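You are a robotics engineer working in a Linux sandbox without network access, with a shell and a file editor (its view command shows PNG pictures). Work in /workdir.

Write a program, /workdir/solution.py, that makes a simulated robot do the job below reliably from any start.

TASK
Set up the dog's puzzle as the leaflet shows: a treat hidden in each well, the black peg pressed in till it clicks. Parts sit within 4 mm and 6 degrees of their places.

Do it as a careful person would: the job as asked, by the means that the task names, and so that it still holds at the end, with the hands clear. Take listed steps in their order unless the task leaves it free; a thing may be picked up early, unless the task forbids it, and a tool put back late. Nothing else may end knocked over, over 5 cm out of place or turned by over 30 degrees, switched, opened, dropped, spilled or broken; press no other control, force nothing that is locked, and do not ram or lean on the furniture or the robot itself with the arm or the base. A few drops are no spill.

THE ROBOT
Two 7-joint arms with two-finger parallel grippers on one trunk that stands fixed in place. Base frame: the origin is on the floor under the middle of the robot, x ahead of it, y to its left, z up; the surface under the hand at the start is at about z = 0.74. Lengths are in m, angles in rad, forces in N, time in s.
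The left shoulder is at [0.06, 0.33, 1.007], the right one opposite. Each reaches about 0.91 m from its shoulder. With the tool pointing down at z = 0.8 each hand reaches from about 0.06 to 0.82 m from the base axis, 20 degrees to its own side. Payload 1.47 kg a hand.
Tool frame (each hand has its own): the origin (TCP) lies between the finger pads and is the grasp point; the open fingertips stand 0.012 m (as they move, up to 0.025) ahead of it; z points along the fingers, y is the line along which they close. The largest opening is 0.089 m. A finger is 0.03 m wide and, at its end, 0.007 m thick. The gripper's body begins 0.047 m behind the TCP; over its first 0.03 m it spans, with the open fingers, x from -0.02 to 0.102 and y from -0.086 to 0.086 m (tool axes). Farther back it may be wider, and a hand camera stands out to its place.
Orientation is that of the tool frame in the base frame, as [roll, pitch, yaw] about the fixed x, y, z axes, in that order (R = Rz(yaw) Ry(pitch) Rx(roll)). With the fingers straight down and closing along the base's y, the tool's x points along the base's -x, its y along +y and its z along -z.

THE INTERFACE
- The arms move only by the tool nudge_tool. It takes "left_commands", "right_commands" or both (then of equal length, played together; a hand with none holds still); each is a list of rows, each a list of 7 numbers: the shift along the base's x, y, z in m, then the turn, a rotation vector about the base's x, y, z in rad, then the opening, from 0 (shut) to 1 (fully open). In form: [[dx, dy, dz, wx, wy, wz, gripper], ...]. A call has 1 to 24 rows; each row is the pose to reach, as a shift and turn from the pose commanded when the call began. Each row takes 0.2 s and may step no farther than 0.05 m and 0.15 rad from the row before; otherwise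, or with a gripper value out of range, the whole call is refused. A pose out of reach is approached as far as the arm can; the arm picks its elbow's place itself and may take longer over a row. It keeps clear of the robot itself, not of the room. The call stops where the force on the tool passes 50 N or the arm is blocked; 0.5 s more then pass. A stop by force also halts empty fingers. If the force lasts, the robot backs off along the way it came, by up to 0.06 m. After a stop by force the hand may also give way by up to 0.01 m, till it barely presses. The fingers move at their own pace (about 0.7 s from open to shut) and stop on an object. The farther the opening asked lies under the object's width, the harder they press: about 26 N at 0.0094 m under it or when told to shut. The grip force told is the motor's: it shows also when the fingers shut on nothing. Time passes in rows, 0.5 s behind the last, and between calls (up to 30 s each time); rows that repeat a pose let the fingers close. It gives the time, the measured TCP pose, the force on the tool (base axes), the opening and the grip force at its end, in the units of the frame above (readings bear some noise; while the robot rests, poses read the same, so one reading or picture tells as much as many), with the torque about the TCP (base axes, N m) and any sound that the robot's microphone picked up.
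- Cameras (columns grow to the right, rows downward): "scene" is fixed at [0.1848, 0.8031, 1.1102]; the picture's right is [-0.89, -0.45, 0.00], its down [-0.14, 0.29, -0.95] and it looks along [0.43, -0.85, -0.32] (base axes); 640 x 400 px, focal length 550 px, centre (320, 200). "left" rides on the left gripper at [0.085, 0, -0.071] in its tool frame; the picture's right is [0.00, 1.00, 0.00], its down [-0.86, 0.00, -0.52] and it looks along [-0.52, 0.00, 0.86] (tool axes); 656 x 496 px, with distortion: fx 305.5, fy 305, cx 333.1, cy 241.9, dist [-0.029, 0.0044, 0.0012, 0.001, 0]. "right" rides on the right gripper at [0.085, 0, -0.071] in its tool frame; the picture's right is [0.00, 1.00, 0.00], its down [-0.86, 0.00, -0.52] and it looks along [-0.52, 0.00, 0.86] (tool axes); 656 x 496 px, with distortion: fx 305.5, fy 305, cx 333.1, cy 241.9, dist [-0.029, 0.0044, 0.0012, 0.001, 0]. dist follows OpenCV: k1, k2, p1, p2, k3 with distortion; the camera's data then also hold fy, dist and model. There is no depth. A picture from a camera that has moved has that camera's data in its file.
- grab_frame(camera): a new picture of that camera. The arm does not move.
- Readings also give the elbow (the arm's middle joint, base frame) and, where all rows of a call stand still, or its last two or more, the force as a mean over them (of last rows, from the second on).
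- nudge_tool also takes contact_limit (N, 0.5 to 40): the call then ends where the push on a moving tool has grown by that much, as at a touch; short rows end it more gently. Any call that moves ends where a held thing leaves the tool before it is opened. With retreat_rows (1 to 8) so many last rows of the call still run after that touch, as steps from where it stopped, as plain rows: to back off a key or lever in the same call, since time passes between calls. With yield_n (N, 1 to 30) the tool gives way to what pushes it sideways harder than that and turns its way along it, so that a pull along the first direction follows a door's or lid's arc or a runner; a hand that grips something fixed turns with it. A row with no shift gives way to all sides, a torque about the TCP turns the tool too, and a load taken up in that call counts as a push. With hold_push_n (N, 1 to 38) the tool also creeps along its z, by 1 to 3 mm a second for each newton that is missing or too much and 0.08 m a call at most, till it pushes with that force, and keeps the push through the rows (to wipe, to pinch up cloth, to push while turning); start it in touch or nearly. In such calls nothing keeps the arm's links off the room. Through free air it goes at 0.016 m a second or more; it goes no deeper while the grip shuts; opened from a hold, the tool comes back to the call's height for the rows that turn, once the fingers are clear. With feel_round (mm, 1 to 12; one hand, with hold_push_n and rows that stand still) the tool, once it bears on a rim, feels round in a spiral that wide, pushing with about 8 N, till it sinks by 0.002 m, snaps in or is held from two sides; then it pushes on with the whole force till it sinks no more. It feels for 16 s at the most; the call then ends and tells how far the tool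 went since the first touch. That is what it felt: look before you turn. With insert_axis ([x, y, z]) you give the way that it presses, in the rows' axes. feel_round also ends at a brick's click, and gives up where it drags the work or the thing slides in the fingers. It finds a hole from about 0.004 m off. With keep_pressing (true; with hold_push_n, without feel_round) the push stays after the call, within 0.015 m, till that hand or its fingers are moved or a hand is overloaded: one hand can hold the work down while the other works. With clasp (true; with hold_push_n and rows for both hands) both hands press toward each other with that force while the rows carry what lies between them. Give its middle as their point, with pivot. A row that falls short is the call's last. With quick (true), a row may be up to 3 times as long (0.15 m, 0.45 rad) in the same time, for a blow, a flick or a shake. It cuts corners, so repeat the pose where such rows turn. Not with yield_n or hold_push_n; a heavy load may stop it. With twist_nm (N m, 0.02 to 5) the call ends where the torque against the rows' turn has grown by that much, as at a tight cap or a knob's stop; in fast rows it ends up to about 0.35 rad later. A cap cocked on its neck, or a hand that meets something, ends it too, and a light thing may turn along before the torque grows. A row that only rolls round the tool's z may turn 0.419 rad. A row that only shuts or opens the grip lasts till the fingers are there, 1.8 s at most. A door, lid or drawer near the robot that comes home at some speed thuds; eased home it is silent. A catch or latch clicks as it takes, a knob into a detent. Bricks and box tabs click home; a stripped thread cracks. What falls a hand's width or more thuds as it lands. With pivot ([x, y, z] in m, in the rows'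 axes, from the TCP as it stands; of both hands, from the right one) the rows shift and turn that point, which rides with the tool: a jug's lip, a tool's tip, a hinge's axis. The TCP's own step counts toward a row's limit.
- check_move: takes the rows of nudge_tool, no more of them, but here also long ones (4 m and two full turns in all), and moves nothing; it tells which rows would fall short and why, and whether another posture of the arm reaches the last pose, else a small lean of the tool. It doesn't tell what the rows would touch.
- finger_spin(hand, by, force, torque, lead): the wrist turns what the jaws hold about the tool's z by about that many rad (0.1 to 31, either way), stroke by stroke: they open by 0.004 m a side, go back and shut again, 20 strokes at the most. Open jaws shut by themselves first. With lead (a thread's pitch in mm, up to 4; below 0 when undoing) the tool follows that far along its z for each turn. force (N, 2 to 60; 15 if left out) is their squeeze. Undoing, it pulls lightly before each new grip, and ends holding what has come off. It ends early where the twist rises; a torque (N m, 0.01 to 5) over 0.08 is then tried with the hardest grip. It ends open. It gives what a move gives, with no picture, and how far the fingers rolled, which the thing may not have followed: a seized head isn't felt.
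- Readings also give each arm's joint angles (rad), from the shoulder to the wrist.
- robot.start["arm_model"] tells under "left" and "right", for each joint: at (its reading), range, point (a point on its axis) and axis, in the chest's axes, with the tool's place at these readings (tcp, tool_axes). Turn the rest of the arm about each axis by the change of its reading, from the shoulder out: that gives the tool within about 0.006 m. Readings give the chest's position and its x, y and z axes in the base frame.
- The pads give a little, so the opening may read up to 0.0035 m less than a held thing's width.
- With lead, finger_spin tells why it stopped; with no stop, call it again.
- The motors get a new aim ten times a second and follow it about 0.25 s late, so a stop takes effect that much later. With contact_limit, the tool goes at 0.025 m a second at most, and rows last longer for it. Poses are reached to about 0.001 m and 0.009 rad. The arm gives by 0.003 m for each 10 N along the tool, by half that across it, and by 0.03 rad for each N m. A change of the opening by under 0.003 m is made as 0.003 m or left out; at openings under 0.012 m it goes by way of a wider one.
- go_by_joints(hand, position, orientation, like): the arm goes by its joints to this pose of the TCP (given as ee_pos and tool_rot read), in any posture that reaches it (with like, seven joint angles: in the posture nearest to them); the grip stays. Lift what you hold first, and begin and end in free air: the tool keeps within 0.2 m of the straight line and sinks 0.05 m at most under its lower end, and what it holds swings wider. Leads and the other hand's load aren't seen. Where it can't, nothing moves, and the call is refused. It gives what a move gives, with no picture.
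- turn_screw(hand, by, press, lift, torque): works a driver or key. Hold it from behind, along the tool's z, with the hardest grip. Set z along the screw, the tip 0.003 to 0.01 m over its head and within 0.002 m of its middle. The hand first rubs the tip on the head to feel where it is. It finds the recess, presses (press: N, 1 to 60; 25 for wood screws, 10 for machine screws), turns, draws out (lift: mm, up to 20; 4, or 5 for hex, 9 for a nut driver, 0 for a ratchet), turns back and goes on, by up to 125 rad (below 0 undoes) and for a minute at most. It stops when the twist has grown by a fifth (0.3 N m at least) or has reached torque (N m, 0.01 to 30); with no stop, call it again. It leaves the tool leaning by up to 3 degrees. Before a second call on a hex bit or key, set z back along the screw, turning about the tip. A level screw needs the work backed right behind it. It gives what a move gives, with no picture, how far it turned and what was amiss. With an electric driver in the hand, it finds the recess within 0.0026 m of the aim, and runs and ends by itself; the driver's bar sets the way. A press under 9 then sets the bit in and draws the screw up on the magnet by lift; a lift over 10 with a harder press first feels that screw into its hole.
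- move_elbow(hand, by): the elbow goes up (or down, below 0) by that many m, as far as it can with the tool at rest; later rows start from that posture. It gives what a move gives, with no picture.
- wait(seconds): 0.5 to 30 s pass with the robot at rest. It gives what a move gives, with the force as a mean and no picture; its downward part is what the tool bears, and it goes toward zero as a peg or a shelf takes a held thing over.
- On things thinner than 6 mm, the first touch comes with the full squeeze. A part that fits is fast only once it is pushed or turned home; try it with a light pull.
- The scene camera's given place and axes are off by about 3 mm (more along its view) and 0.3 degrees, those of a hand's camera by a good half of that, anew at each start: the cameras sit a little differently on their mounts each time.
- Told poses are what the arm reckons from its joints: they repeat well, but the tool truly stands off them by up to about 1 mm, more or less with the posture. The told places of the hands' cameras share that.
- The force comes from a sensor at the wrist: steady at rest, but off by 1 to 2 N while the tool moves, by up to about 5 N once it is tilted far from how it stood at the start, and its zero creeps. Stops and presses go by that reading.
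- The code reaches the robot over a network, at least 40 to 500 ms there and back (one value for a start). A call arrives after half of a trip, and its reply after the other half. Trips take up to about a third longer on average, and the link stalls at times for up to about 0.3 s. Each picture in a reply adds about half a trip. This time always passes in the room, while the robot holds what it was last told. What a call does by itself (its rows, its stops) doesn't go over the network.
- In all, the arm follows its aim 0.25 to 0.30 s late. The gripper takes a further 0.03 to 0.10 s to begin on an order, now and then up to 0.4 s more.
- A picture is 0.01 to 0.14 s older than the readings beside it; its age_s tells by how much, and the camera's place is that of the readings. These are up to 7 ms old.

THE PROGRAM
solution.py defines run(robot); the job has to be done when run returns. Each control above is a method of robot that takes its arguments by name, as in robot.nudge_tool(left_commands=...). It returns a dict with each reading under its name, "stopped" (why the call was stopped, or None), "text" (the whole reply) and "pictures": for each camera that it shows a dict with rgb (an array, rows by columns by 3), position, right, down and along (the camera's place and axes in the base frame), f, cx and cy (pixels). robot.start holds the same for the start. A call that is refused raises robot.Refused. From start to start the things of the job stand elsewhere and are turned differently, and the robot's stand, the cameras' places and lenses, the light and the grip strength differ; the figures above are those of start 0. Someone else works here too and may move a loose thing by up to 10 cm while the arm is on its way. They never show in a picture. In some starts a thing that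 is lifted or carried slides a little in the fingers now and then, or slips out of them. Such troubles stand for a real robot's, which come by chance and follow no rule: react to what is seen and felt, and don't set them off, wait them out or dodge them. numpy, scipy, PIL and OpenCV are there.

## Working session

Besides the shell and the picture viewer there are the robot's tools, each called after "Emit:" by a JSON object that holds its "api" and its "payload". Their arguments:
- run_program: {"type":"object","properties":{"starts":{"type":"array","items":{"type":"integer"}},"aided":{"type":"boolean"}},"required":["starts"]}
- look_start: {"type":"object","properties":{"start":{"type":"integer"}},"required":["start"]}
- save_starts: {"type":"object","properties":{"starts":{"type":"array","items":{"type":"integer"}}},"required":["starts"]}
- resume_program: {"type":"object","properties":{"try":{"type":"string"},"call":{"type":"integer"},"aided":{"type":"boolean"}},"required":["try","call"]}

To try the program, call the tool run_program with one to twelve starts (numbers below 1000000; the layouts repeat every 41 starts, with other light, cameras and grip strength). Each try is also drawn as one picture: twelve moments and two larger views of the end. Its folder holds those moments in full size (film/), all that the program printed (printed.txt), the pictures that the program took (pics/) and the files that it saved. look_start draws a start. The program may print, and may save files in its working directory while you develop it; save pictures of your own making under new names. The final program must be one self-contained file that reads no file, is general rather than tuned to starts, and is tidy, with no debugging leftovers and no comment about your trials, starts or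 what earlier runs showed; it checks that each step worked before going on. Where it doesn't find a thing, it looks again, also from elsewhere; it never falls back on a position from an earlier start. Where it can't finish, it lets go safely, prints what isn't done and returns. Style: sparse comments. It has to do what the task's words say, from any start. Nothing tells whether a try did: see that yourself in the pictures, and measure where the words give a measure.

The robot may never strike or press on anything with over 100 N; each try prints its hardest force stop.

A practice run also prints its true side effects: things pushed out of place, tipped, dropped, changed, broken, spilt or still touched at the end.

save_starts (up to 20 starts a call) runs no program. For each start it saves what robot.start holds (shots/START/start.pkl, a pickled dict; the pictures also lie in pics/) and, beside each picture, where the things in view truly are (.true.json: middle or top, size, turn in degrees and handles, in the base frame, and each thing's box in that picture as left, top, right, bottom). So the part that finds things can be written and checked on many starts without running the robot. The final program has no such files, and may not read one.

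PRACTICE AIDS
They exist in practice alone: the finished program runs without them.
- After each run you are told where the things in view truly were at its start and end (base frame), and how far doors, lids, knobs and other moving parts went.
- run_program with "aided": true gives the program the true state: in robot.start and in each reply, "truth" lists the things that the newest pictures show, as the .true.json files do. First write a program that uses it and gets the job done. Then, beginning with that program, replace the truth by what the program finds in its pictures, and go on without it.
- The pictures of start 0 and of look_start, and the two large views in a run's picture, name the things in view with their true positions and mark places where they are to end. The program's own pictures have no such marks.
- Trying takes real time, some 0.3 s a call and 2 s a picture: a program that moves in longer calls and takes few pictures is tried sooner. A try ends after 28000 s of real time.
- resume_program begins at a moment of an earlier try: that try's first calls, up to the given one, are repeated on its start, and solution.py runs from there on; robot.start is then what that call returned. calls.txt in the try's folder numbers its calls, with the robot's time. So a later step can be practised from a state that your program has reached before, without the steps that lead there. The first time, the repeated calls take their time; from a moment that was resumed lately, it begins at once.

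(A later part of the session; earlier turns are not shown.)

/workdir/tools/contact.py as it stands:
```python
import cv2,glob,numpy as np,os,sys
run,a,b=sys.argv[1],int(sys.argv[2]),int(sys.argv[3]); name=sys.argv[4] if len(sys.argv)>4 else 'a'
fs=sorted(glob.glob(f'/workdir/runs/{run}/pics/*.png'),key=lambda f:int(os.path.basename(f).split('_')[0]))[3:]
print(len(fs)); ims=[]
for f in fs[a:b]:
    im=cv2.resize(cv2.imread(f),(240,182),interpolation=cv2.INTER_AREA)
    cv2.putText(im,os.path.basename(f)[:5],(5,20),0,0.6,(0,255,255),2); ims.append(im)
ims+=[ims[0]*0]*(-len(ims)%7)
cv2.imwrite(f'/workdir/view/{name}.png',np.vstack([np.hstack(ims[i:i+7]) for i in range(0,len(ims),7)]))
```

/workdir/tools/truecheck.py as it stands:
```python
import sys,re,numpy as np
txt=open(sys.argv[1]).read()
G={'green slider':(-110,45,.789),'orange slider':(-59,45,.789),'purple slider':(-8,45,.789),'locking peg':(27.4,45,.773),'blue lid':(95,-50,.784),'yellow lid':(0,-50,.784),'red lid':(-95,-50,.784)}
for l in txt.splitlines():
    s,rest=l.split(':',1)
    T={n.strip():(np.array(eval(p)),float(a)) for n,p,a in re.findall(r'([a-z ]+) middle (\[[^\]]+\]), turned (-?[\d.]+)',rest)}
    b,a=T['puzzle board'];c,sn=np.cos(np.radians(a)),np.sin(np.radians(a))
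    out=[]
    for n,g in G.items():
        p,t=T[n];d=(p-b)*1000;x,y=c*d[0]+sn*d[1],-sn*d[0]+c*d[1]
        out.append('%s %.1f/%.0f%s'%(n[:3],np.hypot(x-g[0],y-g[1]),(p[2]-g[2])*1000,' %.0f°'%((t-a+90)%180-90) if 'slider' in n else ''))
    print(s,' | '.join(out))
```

Emit:
{"api": "run_program", "payload": {"starts": [4124,4125,4126,4127,4128,4129,4130,4131,4132,4133,4134,4135], "aided": false}}

```text
start 4124: the program ran to its end; ended at 586 s after 274 calls; force stops 0; side effects: none; picture: runs/043_start4124/film.png
truly, at the start (base frame, m): puzzle board middle [0.499, -0.03, 0.763], turned 12.0 degrees; dog treat middle [0.669, 0.311, 0.752], turned -122.0 degrees; dog treat middle [0.656, 0.268, 0.752], turned -115.0 degrees; dog treat middle [0.643, 0.225, 0.752], turned -108.0 degrees; dog treat middle [0.713, 0.297, 0.752], turned -101.0 degrees; dog treat middle [0.7, 0.254, 0.752], turned -94.0 degrees; dog treat middle [0.687, 0.211, 0.752], turned -87.0 degrees; blue lid middle [0.799, 0.284, 0.759], turned -29.0 degrees; red lid middle [0.812, 0.381, 0.759], turned -126.0 degrees; yellow lid middle [0.673, 0.409, 0.759], turned -71.0 degrees; orange slider middle [0.791, -0.397, 0.757], turned -87.0 degrees; purple slider middle [0.746, -0.184, 0.757], turned -41.0 degrees; green slider middle [0.616, -0.316, 0.757], turned 11.0 degrees; locking peg middle [0.634, -0.407, 0.75], turned 6.0 degrees; treat dish middle [0.678, 0.261, 0.746], turned -107.0 degrees
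truly, at the end (base frame, m): puzzle board middle [0.499, -0.03, 0.763], turned 12.0 degrees; blue lid middle [0.603, -0.059, 0.784], turned -48.0 degrees; red lid middle [0.417, -0.098, 0.784], turned 134.0 degrees; yellow lid middle [0.509, -0.079, 0.784], turned -122.0 degrees; orange slider middle [0.433, 0.003, 0.789], turned 12.0 degrees; purple slider middle [0.483, 0.013, 0.789], turned 12.0 degrees; green slider middle [0.383, -0.007, 0.789], turned 12.0 degrees; locking peg middle [0.517, 0.02, 0.773], turned 6.0 degrees
The puzzle is set up.

start 4125: the program ran to its end; ended at 651 s after 292 calls; force stops 0; side effects: none; picture: runs/043_start4125/film.png
truly, at the start (base frame, m): puzzle board middle [0.705, -0.096, 0.763], turned -91.0 degrees; dog treat middle [0.71, 0.282, 0.752], turned -83.0 degrees; dog treat middle [0.727, 0.24, 0.752], turned -76.0 degrees; dog treat middle [0.743, 0.198, 0.752], turned -69.0 degrees; dog treat middle [0.753, 0.299, 0.752], turned -62.0 degrees; dog treat middle [0.769, 0.257, 0.752], turned -55.0 degrees; dog treat middle [0.786, 0.215, 0.752], turned -48.0 degrees; blue lid middle [0.549, -0.02, 0.759], turned -57.0 degrees; red lid middle [0.496, 0.296, 0.759], turned 74.0 degrees; yellow lid middle [0.523, 0.217, 0.759], turned 90.0 degrees; orange slider middle [0.743, -0.525, 0.757], turned 91.0 degrees; purple slider middle [0.477, -0.436, 0.757], turned 70.0 degrees; green slider middle [0.533, -0.279, 0.757], turned 74.0 degrees; locking peg middle [0.573, -0.466, 0.75], turned -120.0 degrees; peg block middle [0.707, -0.323, 0.749], turned -90.0 degrees; cup lid middle [0.597, 0.807, 0.747], turned -90.0 degrees
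truly, at the end (base frame, m): puzzle board middle [0.705, -0.096, 0.763], turned -91.0 degrees; blue lid middle [0.653, -0.191, 0.784], turned -78.0 degrees; red lid middle [0.657, -0.001, 0.784], turned 54.0 degrees; yellow lid middle [0.654, -0.096, 0.784], turned 86.0 degrees; orange slider middle [0.751, -0.037, 0.789], turned 89.0 degrees; purple slider middle [0.751, -0.088, 0.789], turned 89.0 degrees; green slider middle [0.752, 0.013, 0.789], turned 88.0 degrees; locking peg middle [0.749, -0.125, 0.773], turned -144.0 degrees; peg block middle [0.707, -0.323, 0.749], turned -90.0 degrees
The puzzle is set up.

start 4126: the program ran to its end; ended at 579 s after 292 calls; force stops 0; side effects: none; picture: runs/043_start4126/film.png
truly, at the start (base frame, m): puzzle board middle [0.589, -0.044, 0.763], turned 105.0 degrees; dog treat middle [0.706, 0.27, 0.752], turned -111.0 degrees; dog treat middle [0.701, 0.225, 0.752], turned -104.0 degrees; dog treat middle [0.696, 0.18, 0.752], turned -97.0 degrees; dog treat middle [0.751, 0.265, 0.752], turned -90.0 degrees; dog treat middle [0.747, 0.22, 0.752], turned -83.0 degrees; dog treat middle [0.742, 0.175, 0.752], turned -76.0 degrees; blue lid middle [0.484, 0.195, 0.759], turned 77.0 degrees; red lid middle [0.567, 0.222, 0.759], turned -73.0 degrees; yellow lid middle [0.622, 0.358, 0.759], turned 120.0 degrees; orange slider middle [0.595, -0.29, 0.757], turned -31.0 degrees; purple slider middle [0.482, -0.288, 0.757], turned -169.0 degrees; green slider middle [0.779, -0.427, 0.757], turned 71.0 degrees; locking peg middle [0.676, -0.264, 0.75], turned -148.0 degrees; treat dish middle [0.724, 0.223, 0.746], turned -96.0 degrees
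truly, at the end (base frame, m): puzzle board middle [0.588, -0.044, 0.763], turned 106.0 degrees; blue lid middle [0.611, 0.061, 0.784], turned 72.0 degrees; red lid middle [0.663, -0.122, 0.784], turned -24.0 degrees; yellow lid middle [0.636, -0.031, 0.784], turned 73.0 degrees; orange slider middle [0.562, -0.114, 0.789], turned -74.0 degrees; purple slider middle [0.548, -0.064, 0.789], turned -74.0 degrees; green slider middle [0.575, -0.163, 0.789], turned 106.0 degrees; locking peg middle [0.537, -0.03, 0.773], turned 146.0 degrees; peg block middle [0.707, -0.323, 0.749], turned -90.0 degrees
The puzzle is set up.

start 4127: the program ran to its end; ended at 596 s after 281 calls; force stops 0; side effects: none; picture: runs/043_start4127/film.png
truly, at the start (base frame, m): puzzle board middle [0.569, -0.118, 0.763], turned 87.0 degrees; dog treat middle [0.644, 0.242, 0.752], turned -94.0 degrees; dog treat middle [0.652, 0.198, 0.752], turned -87.0 degrees; dog treat middle [0.661, 0.153, 0.752], turned -80.0 degrees; dog treat middle [0.689, 0.251, 0.752], turned -73.0 degrees; dog treat middle [0.698, 0.206, 0.752], turned -66.0 degrees; dog treat middle [0.706, 0.162, 0.752], turned -59.0 degrees; blue lid middle [0.7, 0.38, 0.759], turned 83.0 degrees; red lid middle [0.619, 0.429, 0.759], turned -26.0 degrees; yellow lid middle [0.468, 0.335, 0.759], turned -102.0 degrees; orange slider middle [0.558, -0.334, 0.757], turned 45.0 degrees; purple slider middle [0.73, -0.173, 0.757], turned 77.0 degrees; green slider middle [0.678, -0.47, 0.757], turned 120.0 degrees; locking peg middle [0.722, 0.035, 0.75], turned 100.0 degrees; peg block middle [0.707, -0.323, 0.749], turned -90.0 degrees; cup lid middle [0.597, 0.807, 0.747], turned -90.0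 degrees
truly, at the end (base frame, m): puzzle board middle [0.569, -0.118, 0.763], turned 87.0 degrees; blue lid middle [0.624, -0.025, 0.784], turned 52.0 degrees; red lid middle [0.615, -0.216, 0.784], turned -141.0 degrees; yellow lid middle [0.619, -0.12, 0.784], turned -170.0 degrees; orange slider middle [0.521, -0.175, 0.789], turned 87.0 degrees; purple slider middle [0.524, -0.124, 0.789], turned 88.0 degrees; green slider middle [0.519, -0.226, 0.789], turned 87.0 degrees; locking peg middle [0.525, -0.088, 0.773], turned 88.0 degrees; peg block middle [0.707, -0.323, 0.749], turned -90.0 degrees
Trying again: the green slider is not where it was
The puzzle is set up.

start 4128: the program ran to its end; ended at 577 s after 283 calls; force stops 0; side effects: none; picture: runs/043_start4128/film.png
truly, at the start (base frame, m): puzzle board middle [0.526, -0.02, 0.763], turned -173.0 degrees; dog treat middle [0.673, 0.258, 0.752], turned -123.0 degrees; dog treat middle [0.659, 0.215, 0.752], turned -116.0 degrees; dog treat middle [0.645, 0.173, 0.752], turned -109.0 degrees; dog treat middle [0.717, 0.244, 0.752], turned -102.0 degrees; dog treat middle [0.703, 0.201, 0.752], turned -95.0 degrees; dog treat middle [0.689, 0.158, 0.752], turned -88.0 degrees; blue lid middle [0.51, 0.211, 0.759], turned -68.0 degrees; red lid middle [0.828, 0.307, 0.759], turned 43.0 degrees; yellow lid middle [0.69, 0.358, 0.759], turned 97.0 degrees; orange slider middle [0.586, -0.467, 0.757], turned 173.0 degrees; purple slider middle [0.513, -0.335, 0.757], turned -86.0 degrees; green slider middle [0.501, -0.219, 0.757], turned 174.0 degrees; locking peg middle [0.605, -0.259, 0.75], turned -165.0 degrees; treat dish middle [0.681, 0.208, 0.746],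 turned -108.0 degrees; peg block middle [0.707, -0.273, 0.749], turned -90.0 degrees
truly, at the end (base frame, m): puzzle board middle [0.525, -0.02, 0.763], turned -173.0 degrees; blue lid middle [0.424, 0.018, 0.784], turned -94.0 degrees; red lid middle [0.613, 0.041, 0.784], turned -7.0 degrees; yellow lid middle [0.519, 0.029, 0.784], turned 51.0 degrees; orange slider middle [0.591, -0.057, 0.789], turned -173.0 degrees; purple slider middle [0.539, -0.063, 0.789], turned 8.0 degrees; green slider middle [0.641, -0.05, 0.789], turned -173.0 degrees; locking peg middle [0.504, -0.068, 0.773], turned -149.0 degrees
Trying again: the fingers did not get down to the treat
The puzzle is set up.

start 4129: the program ran to its end; ended at 569 s after 293 calls; force stops 0; side effects: none; picture: runs/043_start4129/film.png
truly, at the start (base frame, m): puzzle board middle [0.542, -0.228, 0.763], turned 93.0 degrees; dog treat middle [0.66, 0.3, 0.752], turned -103.0 degrees; dog treat middle [0.662, 0.255, 0.752], turned -96.0 degrees; dog treat middle [0.663, 0.21, 0.752], turned -89.0 degrees; dog treat middle [0.706, 0.302, 0.752], turned -82.0 degrees; dog treat middle [0.708, 0.257, 0.752], turned -75.0 degrees; dog treat middle [0.709, 0.212, 0.752], turned -68.0 degrees; blue lid middle [0.763, 0.047, 0.759], turned 101.0 degrees; red lid middle [0.521, 0.144, 0.759], turned -51.0 degrees; yellow lid middle [0.651, 0.434, 0.759], turned -81.0 degrees; orange slider middle [0.754, -0.202, 0.757], turned 11.0 degrees; purple slider middle [0.716, -0.51, 0.757], turned -75.0 degrees; green slider middle [0.608, -0.463, 0.757], turned -20.0 degrees; locking peg middle [0.702, -0.03, 0.75], turned 152.0 degrees; peg block middle [0.707, -0.323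, 0.749], turned -90.0 degrees; cup lid middle [0.597, 0.807, 0.747], turned -90.0 degrees
truly, at the end (base frame, m): puzzle board middle [0.542, -0.228, 0.763], turned 93.0 degrees; dog treat middle [0.597, -0.319, 0.755], turned 180.0 degrees; blue lid middle [0.587, -0.131, 0.784], turned 81.0 degrees; red lid middle [0.597, -0.32, 0.784], turned -102.0 degrees; yellow lid middle [0.592, -0.226, 0.784], turned -96.0 degrees; orange slider middle [0.501, -0.29, 0.789], turned 93.0 degrees; purple slider middle [0.499, -0.239, 0.789], turned -87.0 degrees; green slider middle [0.504, -0.341, 0.789], turned -87.0 degrees; locking peg middle [0.496, -0.203, 0.773], turned 130.0 degrees; peg block middle [0.707, -0.323, 0.749], turned -90.0 degrees
The puzzle is set up.

start 4130: the program ran to its end; ended at 569 s after 286 calls; force stops 0; side effects: none; picture: runs/043_start4130/film.png
truly, at the start (base frame, m): puzzle board middle [0.525, -0.069, 0.763], turned 179.0 degrees; dog treat middle [0.595, 0.173, 0.752], turned -90.0 degrees; dog treat middle [0.606, 0.129, 0.752], turned -83.0 degrees; dog treat middle [0.618, 0.086, 0.752], turned -76.0 degrees; dog treat middle [0.639, 0.185, 0.752], turned -69.0 degrees; dog treat middle [0.651, 0.141, 0.752], turned -62.0 degrees; dog treat middle [0.663, 0.098, 0.752], turned -55.0 degrees; blue lid middle [0.475, 0.127, 0.759], turned -57.0 degrees; red lid middle [0.474, 0.251, 0.759], turned -34.0 degrees; yellow lid middle [0.724, 0.294, 0.759], turned -143.0 degrees; orange slider middle [0.605, -0.428, 0.757], turned -11.0 degrees; purple slider middle [0.62, -0.225, 0.757], turned 124.0 degrees; green slider middle [0.496, -0.248, 0.757], turned 127.0 degrees; locking peg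 middle [0.744, -0.081, 0.75], turned -120.0 degrees; treat dish middle [0.629, 0.135, 0.746], turned -75.0 degrees; peg block middle [0.707, -0.373, 0.749], turned -90.0 degrees
truly, at the end (base frame, m): puzzle board middle [0.525, -0.069, 0.763], turned 179.0 degrees; blue lid middle [0.431, -0.017, 0.784], turned -72.0 degrees; red lid middle [0.621, -0.019, 0.784], turned -50.0 degrees; yellow lid middle [0.526, -0.019, 0.784], turned -168.0 degrees; orange slider middle [0.584, -0.114, 0.789], turned -1.0 degrees; purple slider middle [0.533, -0.113, 0.789], turned 179.0 degrees; green slider middle [0.635, -0.114, 0.789], turned 179.0 degrees; locking peg middle [0.497, -0.113, 0.773], turned 97.0 degrees; peg block middle [0.707, -0.373, 0.749], turned -90.0 degrees
Trying again: the fingers did not close on the treat
The puzzle is set up.

start 4131: the program ran to its end; ended at 564 s after 286 calls; force stops 0; side effects: none; picture: runs/043_start4131/film.png
truly, at the start (base frame, m): puzzle board middle [0.576, -0.109, 0.763], turned -92.0 degrees; dog treat middle [0.624, 0.227, 0.752], turned -100.0 degrees; dog treat middle [0.628, 0.182, 0.752], turned -93.0 degrees; dog treat middle [0.632, 0.137, 0.752], turned -86.0 degrees; dog treat middle [0.67, 0.231, 0.752], turned -79.0 degrees; dog treat middle [0.674, 0.186, 0.752], turned -72.0 degrees; dog treat middle [0.678, 0.141, 0.752], turned -65.0 degrees; blue lid middle [0.691, 0.344, 0.759], turned -90.0 degrees; red lid middle [0.752, -0.058, 0.759], turned 172.0 degrees; yellow lid middle [0.384, 0.035, 0.759], turned -18.0 degrees; orange slider middle [0.417, -0.264, 0.757], turned 166.0 degrees; purple slider middle [0.738, -0.519, 0.757], turned 69.0 degrees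; green slider middle [0.463, -0.531, 0.757], turned 8.0 degrees; locking peg middle [0.752, -0.245, 0.75], turned 125.0 degrees; treat dish middle [0.651, 0.184, 0.746], turned -85.0 degrees
truly, at the end (base frame, m): puzzle board middle [0.576, -0.109, 0.763], turned -92.0 degrees; dog treat middle [0.528, -0.013, 0.755], turned -92.0 degrees; blue lid middle [0.522, -0.202, 0.784], turned -150.0 degrees; red lid middle [0.529, -0.013, 0.784], turned 177.0 degrees; yellow lid middle [0.526, -0.107, 0.784], turned -18.0 degrees; orange slider middle [0.623, -0.05, 0.789], turned 88.0 degrees; purple slider middle [0.62, -0.101, 0.789], turned 88.0 degrees; green slider middle [0.625, 0.0, 0.789], turned 88.0 degrees; locking peg middle [0.619, -0.139, 0.773], turned -92.0 degrees; peg block middle [0.707, -0.373, 0.749], turned -90.0 degrees
The puzzle is set up.

start 4132: the program ran to its end; ended at 574 s after 268 calls; force stops 0; side effects: none; picture: runs/043_start4132/film.png
truly, at the start (base frame, m): puzzle board middle [0.453, -0.078, 0.763], turned -179.0 degrees; dog treat middle [0.624, 0.167, 0.752], turned -115.0 degrees; dog treat middle [0.616, 0.123, 0.752], turned -108.0 degrees; dog treat middle [0.609, 0.079, 0.752], turned -101.0 degrees; dog treat middle [0.669, 0.16, 0.752], turned -94.0 degrees; dog treat middle [0.662, 0.115, 0.752], turned -87.0 degrees; dog treat middle [0.654, 0.071, 0.752], turned -80.0 degrees; blue lid middle [0.519, 0.203, 0.759], turned 108.0 degrees; red lid middle [0.694, 0.335, 0.759], turned -126.0 degrees; yellow lid middle [0.554, 0.29, 0.759], turned -92.0 degrees; orange slider middle [0.455, -0.222, 0.757], turned 101.0 degrees; purple slider middle [0.642, -0.402, 0.757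], turned 170.0 degrees; green slider middle [0.561, -0.46, 0.757], turned -158.0 degrees; locking peg middle [0.507, -0.318, 0.75], turned -67.0 degrees; treat dish middle [0.639, 0.119, 0.746], turned -100.0 degrees; peg block middle [0.707, -0.323, 0.749], turned -90.0 degrees
truly, at the end (base frame, m): puzzle board middle [0.453, -0.078, 0.763], turned -179.0 degrees; blue lid middle [0.358, -0.03, 0.784], turned 74.0 degrees; red lid middle [0.548, -0.027, 0.784], turned -170.0 degrees; yellow lid middle [0.453, -0.028, 0.784], turned -123.0 degrees; orange slider middle [0.514, -0.122, 0.789], turned -179.0 degrees; purple slider middle [0.462, -0.123, 0.789], turned -179.0 degrees; green slider middle [0.564, -0.121, 0.789], turned -179.0 degrees; locking peg middle [0.426, -0.124, 0.773], turned -102.0 degrees; peg block middle [0.707, -0.323, 0.749], turned -90.0 degrees
The puzzle is set up.

start 4133: the program ran to its end; ended at 641 s after 300 calls; force stops 0; side effects: none; picture: runs/043_start4133/film.png
truly, at the start (base frame, m): puzzle board middle [0.585, -0.111, 0.763], turned 1.0 degrees; dog treat middle [0.699, 0.301, 0.752], turned -87.0 degrees; dog treat middle [0.713, 0.258, 0.752], turned -80.0 degrees; dog treat middle [0.727, 0.215, 0.752], turned -73.0 degrees; dog treat middle [0.742, 0.315, 0.752], turned -66.0 degrees; dog treat middle [0.756, 0.272, 0.752], turned -59.0 degrees; dog treat middle [0.77, 0.23, 0.752], turned -52.0 degrees; blue lid middle [0.621, 0.065, 0.759], turned 26.0 degrees; red lid middle [0.494, 0.152, 0.759], turned 177.0 degrees; yellow lid middle [0.724, 0.085, 0.759], turned 22.0 degrees; orange slider middle [0.433, -0.259, 0.757], turned -79.0 degrees; purple slider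 middle [0.627, -0.458, 0.757], turned -18.0 degrees; green slider middle [0.563, -0.255, 0.757], turned 87.0 degrees; locking peg middle [0.602, -0.371, 0.75], turned -55.0 degrees; cup lid middle [0.597, 0.807, 0.747], turned -90.0 degrees
truly, at the end (base frame, m): puzzle board middle [0.582, -0.112, 0.763], turned 1.0 degrees; blue lid middle [0.679, -0.16, 0.784], turned -45.0 degrees; red lid middle [0.488, -0.164, 0.784], turned 147.0 degrees; yellow lid middle [0.583, -0.163, 0.784], turned -7.0 degrees; orange slider middle [0.523, -0.069, 0.789], turned 1.0 degrees; purple slider middle [0.573, -0.068, 0.789], turned 1.0 degrees; green slider middle [0.472, -0.07, 0.789], turned 1.0 degrees; locking peg middle [0.608, -0.067, 0.773], turned -126.0 degrees; peg block middle [0.707, -0.323, 0.749], turned -90.0 degrees
The puzzle is set up.

start 4134: the program ran to its end; ended at 629 s after 287 calls; force stops 0; side effects: none; picture: runs/043_start4134/film.png
truly, at the start (base frame, m): puzzle board middle [0.462, -0.087, 0.763], turned -92.0 degrees; dog treat middle [0.604, 0.238, 0.752], turned -121.0 degrees; dog treat middle [0.592, 0.195, 0.752], turned -114.0 degrees; dog treat middle [0.579, 0.152, 0.752], turned -107.0 degrees; dog treat middle [0.648, 0.226, 0.752], turned -100.0 degrees; dog treat middle [0.636, 0.183, 0.752], turned -93.0 degrees; dog treat middle [0.624, 0.139, 0.752], turned -86.0 degrees; blue lid middle [0.701, 0.044, 0.759], turned -15.0 degrees; red lid middle [0.444, 0.279, 0.759], turned 46.0 degrees; yellow lid middle [0.678, 0.4, 0.759], turned -28.0 degrees; orange slider middle [0.668, -0.042, 0.757], turned 45.0 degrees; purple slider middle [0.61, -0.247, 0.757], turned 13.0 degrees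; green slider middle [0.479, -0.369, 0.757], turned 126.0 degrees; locking peg middle [0.797, -0.099, 0.75], turned 173.0 degrees; treat dish middle [0.614, 0.189, 0.746], turned -106.0 degrees; peg block middle [0.707, -0.323, 0.749], turned -90.0 degrees
truly, at the end (base frame, m): puzzle board middle [0.461, -0.086, 0.763], turned -93.0 degrees; blue lid middle [0.406, -0.179, 0.784], turned -33.0 degrees; red lid middle [0.414, 0.012, 0.784], turned 14.0 degrees; yellow lid middle [0.41, -0.084, 0.784], turned -94.0 degrees; orange slider middle [0.509, -0.028, 0.789], turned 87.0 degrees; purple slider middle [0.506, -0.079, 0.789], turned 87.0 degrees; green slider middle [0.512, 0.022, 0.789], turned 87.0 degrees; locking peg middle [0.504, -0.116, 0.773], turned -47.0 degrees
The puzzle is set up.

start 4135: the program ran to its end; ended at 615 s after 325 calls; force stops 0; side effects: none; picture: runs/043_start4135/film.png
truly, at the start (base frame, m): puzzle board middle [0.483, -0.037, 0.763], turned 167.0 degrees; dog treat middle [0.61, 0.278, 0.752], turned -101.0 degrees; dog treat middle [0.613, 0.233, 0.752], turned -94.0 degrees; dog treat middle [0.616, 0.188, 0.752], turned -87.0 degrees; dog treat middle [0.656, 0.281, 0.752], turned -80.0 degrees; dog treat middle [0.659, 0.236, 0.752], turned -73.0 degrees; dog treat middle [0.662, 0.191, 0.752], turned -66.0 degrees; blue lid middle [0.468, 0.147, 0.759], turned -138.0 degrees; red lid middle [0.76, 0.015, 0.759], turned -10.0 degrees; yellow lid middle [0.759, 0.31, 0.759], turned 4.0 degrees; orange slider middle [0.807, -0.315, 0.757], turned -20.0 degrees; purple slider middle [0.609, -0.506, 0.757], turned -144.0 degrees; green slider middle [0.569, -0.412, 0.757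], turned 101.0 degrees; locking peg middle [0.738, -0.251, 0.75], turned -76.0 degrees; treat dish middle [0.636, 0.235, 0.746], turned -86.0 degrees; peg block middle [0.707, -0.323, 0.749], turned -90.0 degrees
truly, at the end (base frame, m): puzzle board middle [0.483, -0.037, 0.763], turned 167.0 degrees; blue lid middle [0.401, 0.033, 0.784], turned -146.0 degrees; red lid middle [0.586, -0.01, 0.784], turned 11.0 degrees; yellow lid middle [0.495, 0.011, 0.784], turned -22.0 degrees; orange slider middle [0.532, -0.094, 0.789], turned -13.0 degrees; purple slider middle [0.482, -0.083, 0.789], turned -13.0 degrees; green slider middle [0.58, -0.106, 0.789], turned 167.0 degrees; locking peg middle [0.445, -0.075, 0.773], turned 124.0 degrees; treat dish middle [0.636, 0.234, 0.746], turned -86.0 degrees; peg block middle [0.707, -0.323, 0.749], turned -90.0 degrees
Trying again: the purple slider is not where it was
Trying again: the peg is not in its hole
Trying again: the fingers did not close on the treat
The puzzle is set up.
```

```bash
cd /workdir && cat > /tmp/t43.txt <<'E'
24: puzzle board middle [0.499, -0.03, 0.763], turned 12.0 degrees; blue lid middle [0.603, -0.059, 0.784], turned -48.0 degrees; red lid middle [0.417, -0.098, 0.784], turned 134.0 degrees; yellow lid middle [0.509, -0.079, 0.784], turned -122.0 degrees; orange slider middle [0.433, 0.003, 0.789], turned 12.0 degrees; purple slider middle [0.483, 0.013, 0.789], turned 12.0 degrees; green slider middle [0.383, -0.007, 0.789], turned 12.0 degrees; locking peg middle [0.517, 0.02, 0.773], turned 6.0 degrees
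25: puzzle board middle [0.705, -0.096, 0.763], turned -91.0 degrees; blue lid middle [0.653, -0.191, 0.784], turned -78.0 degrees; red lid middle [0.657, -0.001, 0.784], turned 54.0 degrees; yellow lid middle [0.654, -0.096, 0.784], turned 86.0 degrees; orange slider middle [0.751, -0.037, 0.789], turned 89.0 degrees; purple slider middle [0.751, -0.088, 0.789], turned 89.0 degrees; green slider middle [0.752, 0.013, 0.789], turned 88.0 degrees; locking peg middle [0.749, -0.125, 0.773], turned -144.0 degrees
26: puzzle board middle [0.588, -0.044, 0.763], turned 106.0 degrees; blue lid middle [0.611, 0.061, 0.784], turned 72.0 degrees; red lid middle [0.663, -0.122, 0.784], turned -24.0 degrees; yellow lid middle [0.636, -0.031, 0.784], turned 73.0 degrees; orange slider middle [0.562, -0.114, 0.789], turned -74.0 degrees; purple slider middle [0.548, -0.064, 0.789], turned -74.0 degrees; green slider middle [0.575, -0.163, 0.789], turned 106.0 degrees; locking peg middle [0.537, -0.03, 0.773], turned 146.0 degrees
27: puzzle board middle [0.569, -0.118, 0.763], turned 87.0 degrees; blue lid middle [0.624, -0.025, 0.784], turned 52.0 degrees; red lid middle [0.615, -0.216, 0.784], turned -141.0 degrees; yellow lid middle [0.619, -0.12, 0.784], turned -170.0 degrees; orange slider middle [0.521, -0.175, 0.789], turned 87.0 degrees; purple slider middle [0.524, -0.124, 0.789], turned 88.0 degrees; green slider middle [0.519, -0.226, 0.789], turned 87.0 degrees; locking peg middle [0.525, -0.088, 0.773], turned 88.0 degrees
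28: puzzle board middle [0.525, -0.02, 0.763], turned -173.0 degrees; blue lid middle [0.424, 0.018, 0.784], turned -94.0 degrees; red lid middle [0.613, 0.041, 0.784], turned -7.0 degrees; yellow lid middle [0.519, 0.029, 0.784], turned 51.0 degrees; orange slider middle [0.591, -0.057, 0.789], turned -173.0 degrees; purple slider middle [0.539, -0.063, 0.789], turned 8.0 degrees; green slider middle [0.641, -0.05, 0.789], turned -173.0 degrees; locking peg middle [0.504, -0.068, 0.773], turned -149.0 degrees
29: puzzle board middle [0.542, -0.228, 0.763], turned 93.0 degrees; blue lid middle [0.587, -0.131, 0.784], turned 81.0 degrees; red lid middle [0.597, -0.32, 0.784], turned -102.0 degrees; yellow lid middle [0.592, -0.226, 0.784], turned -96.0 degrees; orange slider middle [0.501, -0.29, 0.789], turned 93.0 degrees; purple slider middle [0.499, -0.239, 0.789], turned -87.0 degrees; green slider middle [0.504, -0.341, 0.789], turned -87.0 degrees; locking peg middle [0.496, -0.203, 0.773], turned 130.0 degrees
30: puzzle board middle [0.525, -0.069, 0.763], turned 179.0 degrees; blue lid middle [0.431, -0.017, 0.784], turned -72.0 degrees; red lid middle [0.621, -0.019, 0.784], turned -50.0 degrees; yellow lid middle [0.526, -0.019, 0.784], turned -168.0 degrees; orange slider middle [0.584, -0.114, 0.789], turned -1.0 degrees; purple slider middle [0.533, -0.113, 0.789], turned 179.0 degrees; green slider middle [0.635, -0.114, 0.789], turned 179.0 degrees; locking peg middle [0.497, -0.113, 0.773], turned 97.0 degrees
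31: puzzle board middle [0.576, -0.109, 0.763], turned -92.0 degrees; blue lid middle [0.522, -0.202, 0.784], turned -150.0 degrees; red lid middle [0.529, -0.013, 0.784], turned 177.0 degrees; yellow lid middle [0.526, -0.107, 0.784], turned -18.0 degrees; orange slider middle [0.623, -0.05, 0.789], turned 88.0 degrees; purple slider middle [0.62, -0.101, 0.789], turned 88.0 degrees; green slider middle [0.625, 0.0, 0.789], turned 88.0 degrees; locking peg middle [0.619, -0.139, 0.773], turned -92.0 degrees
32: puzzle board middle [0.453, -0.078, 0.763], turned -179.0 degrees; blue lid middle [0.358, -0.03, 0.784], turned 74.0 degrees; red lid middle [0.548, -0.027, 0.784], turned -170.0 degrees; yellow lid middle [0.453, -0.028, 0.784], turned -123.0 degrees; orange slider middle [0.514, -0.122, 0.789], turned -179.0 degrees; purple slider middle [0.462, -0.123, 0.789], turned -179.0 degrees; green slider middle [0.564, -0.121, 0.789], turned -179.0 degrees; locking peg middle [0.426, -0.124, 0.773], turned -102.0 degrees
33: puzzle board middle [0.582, -0.112, 0.763], turned 1.0 degrees; blue lid middle [0.679, -0.16, 0.784], turned -45.0 degrees; red lid middle [0.488, -0.164, 0.784], turned 147.0 degrees; yellow lid middle [0.583, -0.163, 0.784], turned -7.0 degrees; orange slider middle [0.523, -0.069, 0.789], turned 1.0 degrees; purple slider middle [0.573, -0.068, 0.789], turned 1.0 degrees; green slider middle [0.472, -0.07, 0.789], turned 1.0 degrees; locking peg middle [0.608, -0.067, 0.773], turned -126.0 degrees
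34: puzzle board middle [0.461, -0.086, 0.763], turned -93.0 degrees; blue lid middle [0.406, -0.179, 0.784], turned -33.0 degrees; red lid middle [0.414, 0.012, 0.784], turned 14.0 degrees; yellow lid middle [0.41, -0.084, 0.784], turned -94.0 degrees; orange slider middle [0.509, -0.028, 0.789], turned 87.0 degrees; purple slider middle [0.506, -0.079, 0.789], turned 87.0 degrees; green slider middle [0.512, 0.022, 0.789], turned 87.0 degrees; locking peg middle [0.504, -0.116, 0.773], turned -47.0 degrees
35: puzzle board middle [0.483, -0.037, 0.763], turned 167.0 degrees; blue lid middle [0.401, 0.033, 0.784], turned -146.0 degrees; red lid middle [0.586, -0.01, 0.784], turned 11.0 degrees; yellow lid middle [0.495, 0.011, 0.784], turned -22.0 degrees; orange slider middle [0.532, -0.094, 0.789], turned -13.0 degrees; purple slider middle [0.482, -0.083, 0.789], turned -13.0 degrees; green slider middle [0.58, -0.106, 0.789], turned 167.0 degrees; locking peg middle [0.445, -0.075, 0.773], turned 124.0 degrees
E
python tools/truecheck.py /tmp/t43.txt; cmp solution.py runs/043_start4135/solution.py && echo same
python - <<'E'
import cv2,glob,numpy as np
ims=[]
for s in range(4124,4136):
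    f=sorted(glob.glob(f'/workdir/runs/043_start{s}/film/11_*.png'))[0]
    im=cv2.resize(cv2.imread(f),(480,300),interpolation=cv2.INTER_AREA); cv2.putText(im,str(s),(5,45),0,0.8,(0,255,255),2); ims.append(im)
cv2.imwrite('/workdir/view/b.png',np.vstack([np.hstack(ims[i:i+3]) for i in range(0,12,3)]))
E
python tools/contact.py 043_start4135 24 80 a
```

```text
24 gre 2.1/0 0° | ora 1.6/0 0° | pur 1.3/0 0° | loc 0.6/0 | blu 0.7/0 | yel 0.4/0 | red 0.8/0
25 gre 0.2/0 -1° | ora 0.8/0 0° | pur 1.2/0 0° | loc 1.0/0 | blu 1.0/0 | yel 1.3/0 | red 0.9/0
26 gre 0.9/0 0° | ora 1.3/0 0° | pur 1.1/0 0° | loc 0.2/0 | blu 1.1/0 | yel 0.8/0 | red 0.9/0
27 gre 0.9/0 0° | ora 0.4/0 0° | pur 0.5/0 1° | loc 0.6/0 | blu 0.8/0 | yel 0.6/0 | red 1.2/0
28 gre 1.8/0 0° | ora 2.0/0 0° | pur 0.9/0 1° | loc 0.7/0 | blu 0.6/0 | yel 0.6/0 | red 0.3/0
29 gre 1.4/0 0° | ora 1.1/0 0° | pur 1.7/0 0° | loc 0.4/0 | blu 0.5/0 | yel 0.6/0 | red 0.3/0
30 gre 2.1/0 0° | ora 1.3/0 0° | pur 1.4/0 0° | loc 0.5/0 | blu 0.4/0 | yel 0.1/0 | red 1.7/0
31 gre 0.7/0 0° | ora 1.6/0 0° | pur 2.0/0 0° | loc 1.5/0 | blu 0.7/0 | yel 0.3/0 | red 0.8/0
32 gre 0.2/0 0° | ora 1.2/0 0° | pur 0.3/0 0° | loc 0.7/0 | blu 0.9/0 | yel 0.9/0 | red 1.1/0
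33 gre 1.3/0 0° | ora 1.2/0 0° | pur 0.9/0 0° | loc 0.8/0 | blu 1.2/0 | yel 1.0/0 | red 0.4/0
34 gre 0.6/0 0° | ora 1.4/0 0° | pur 1.4/0 0° | loc 0.6/0 | blu 0.8/0 | yel 1.2/0 | red 2.1/0
35 gre 0.4/0 0° | ora 1.6/0 0° | pur 1.4/0 0° | loc 1.2/0 | blu 0.7/0 | yel 1.0/0 | red 0.9/0
same
78
```

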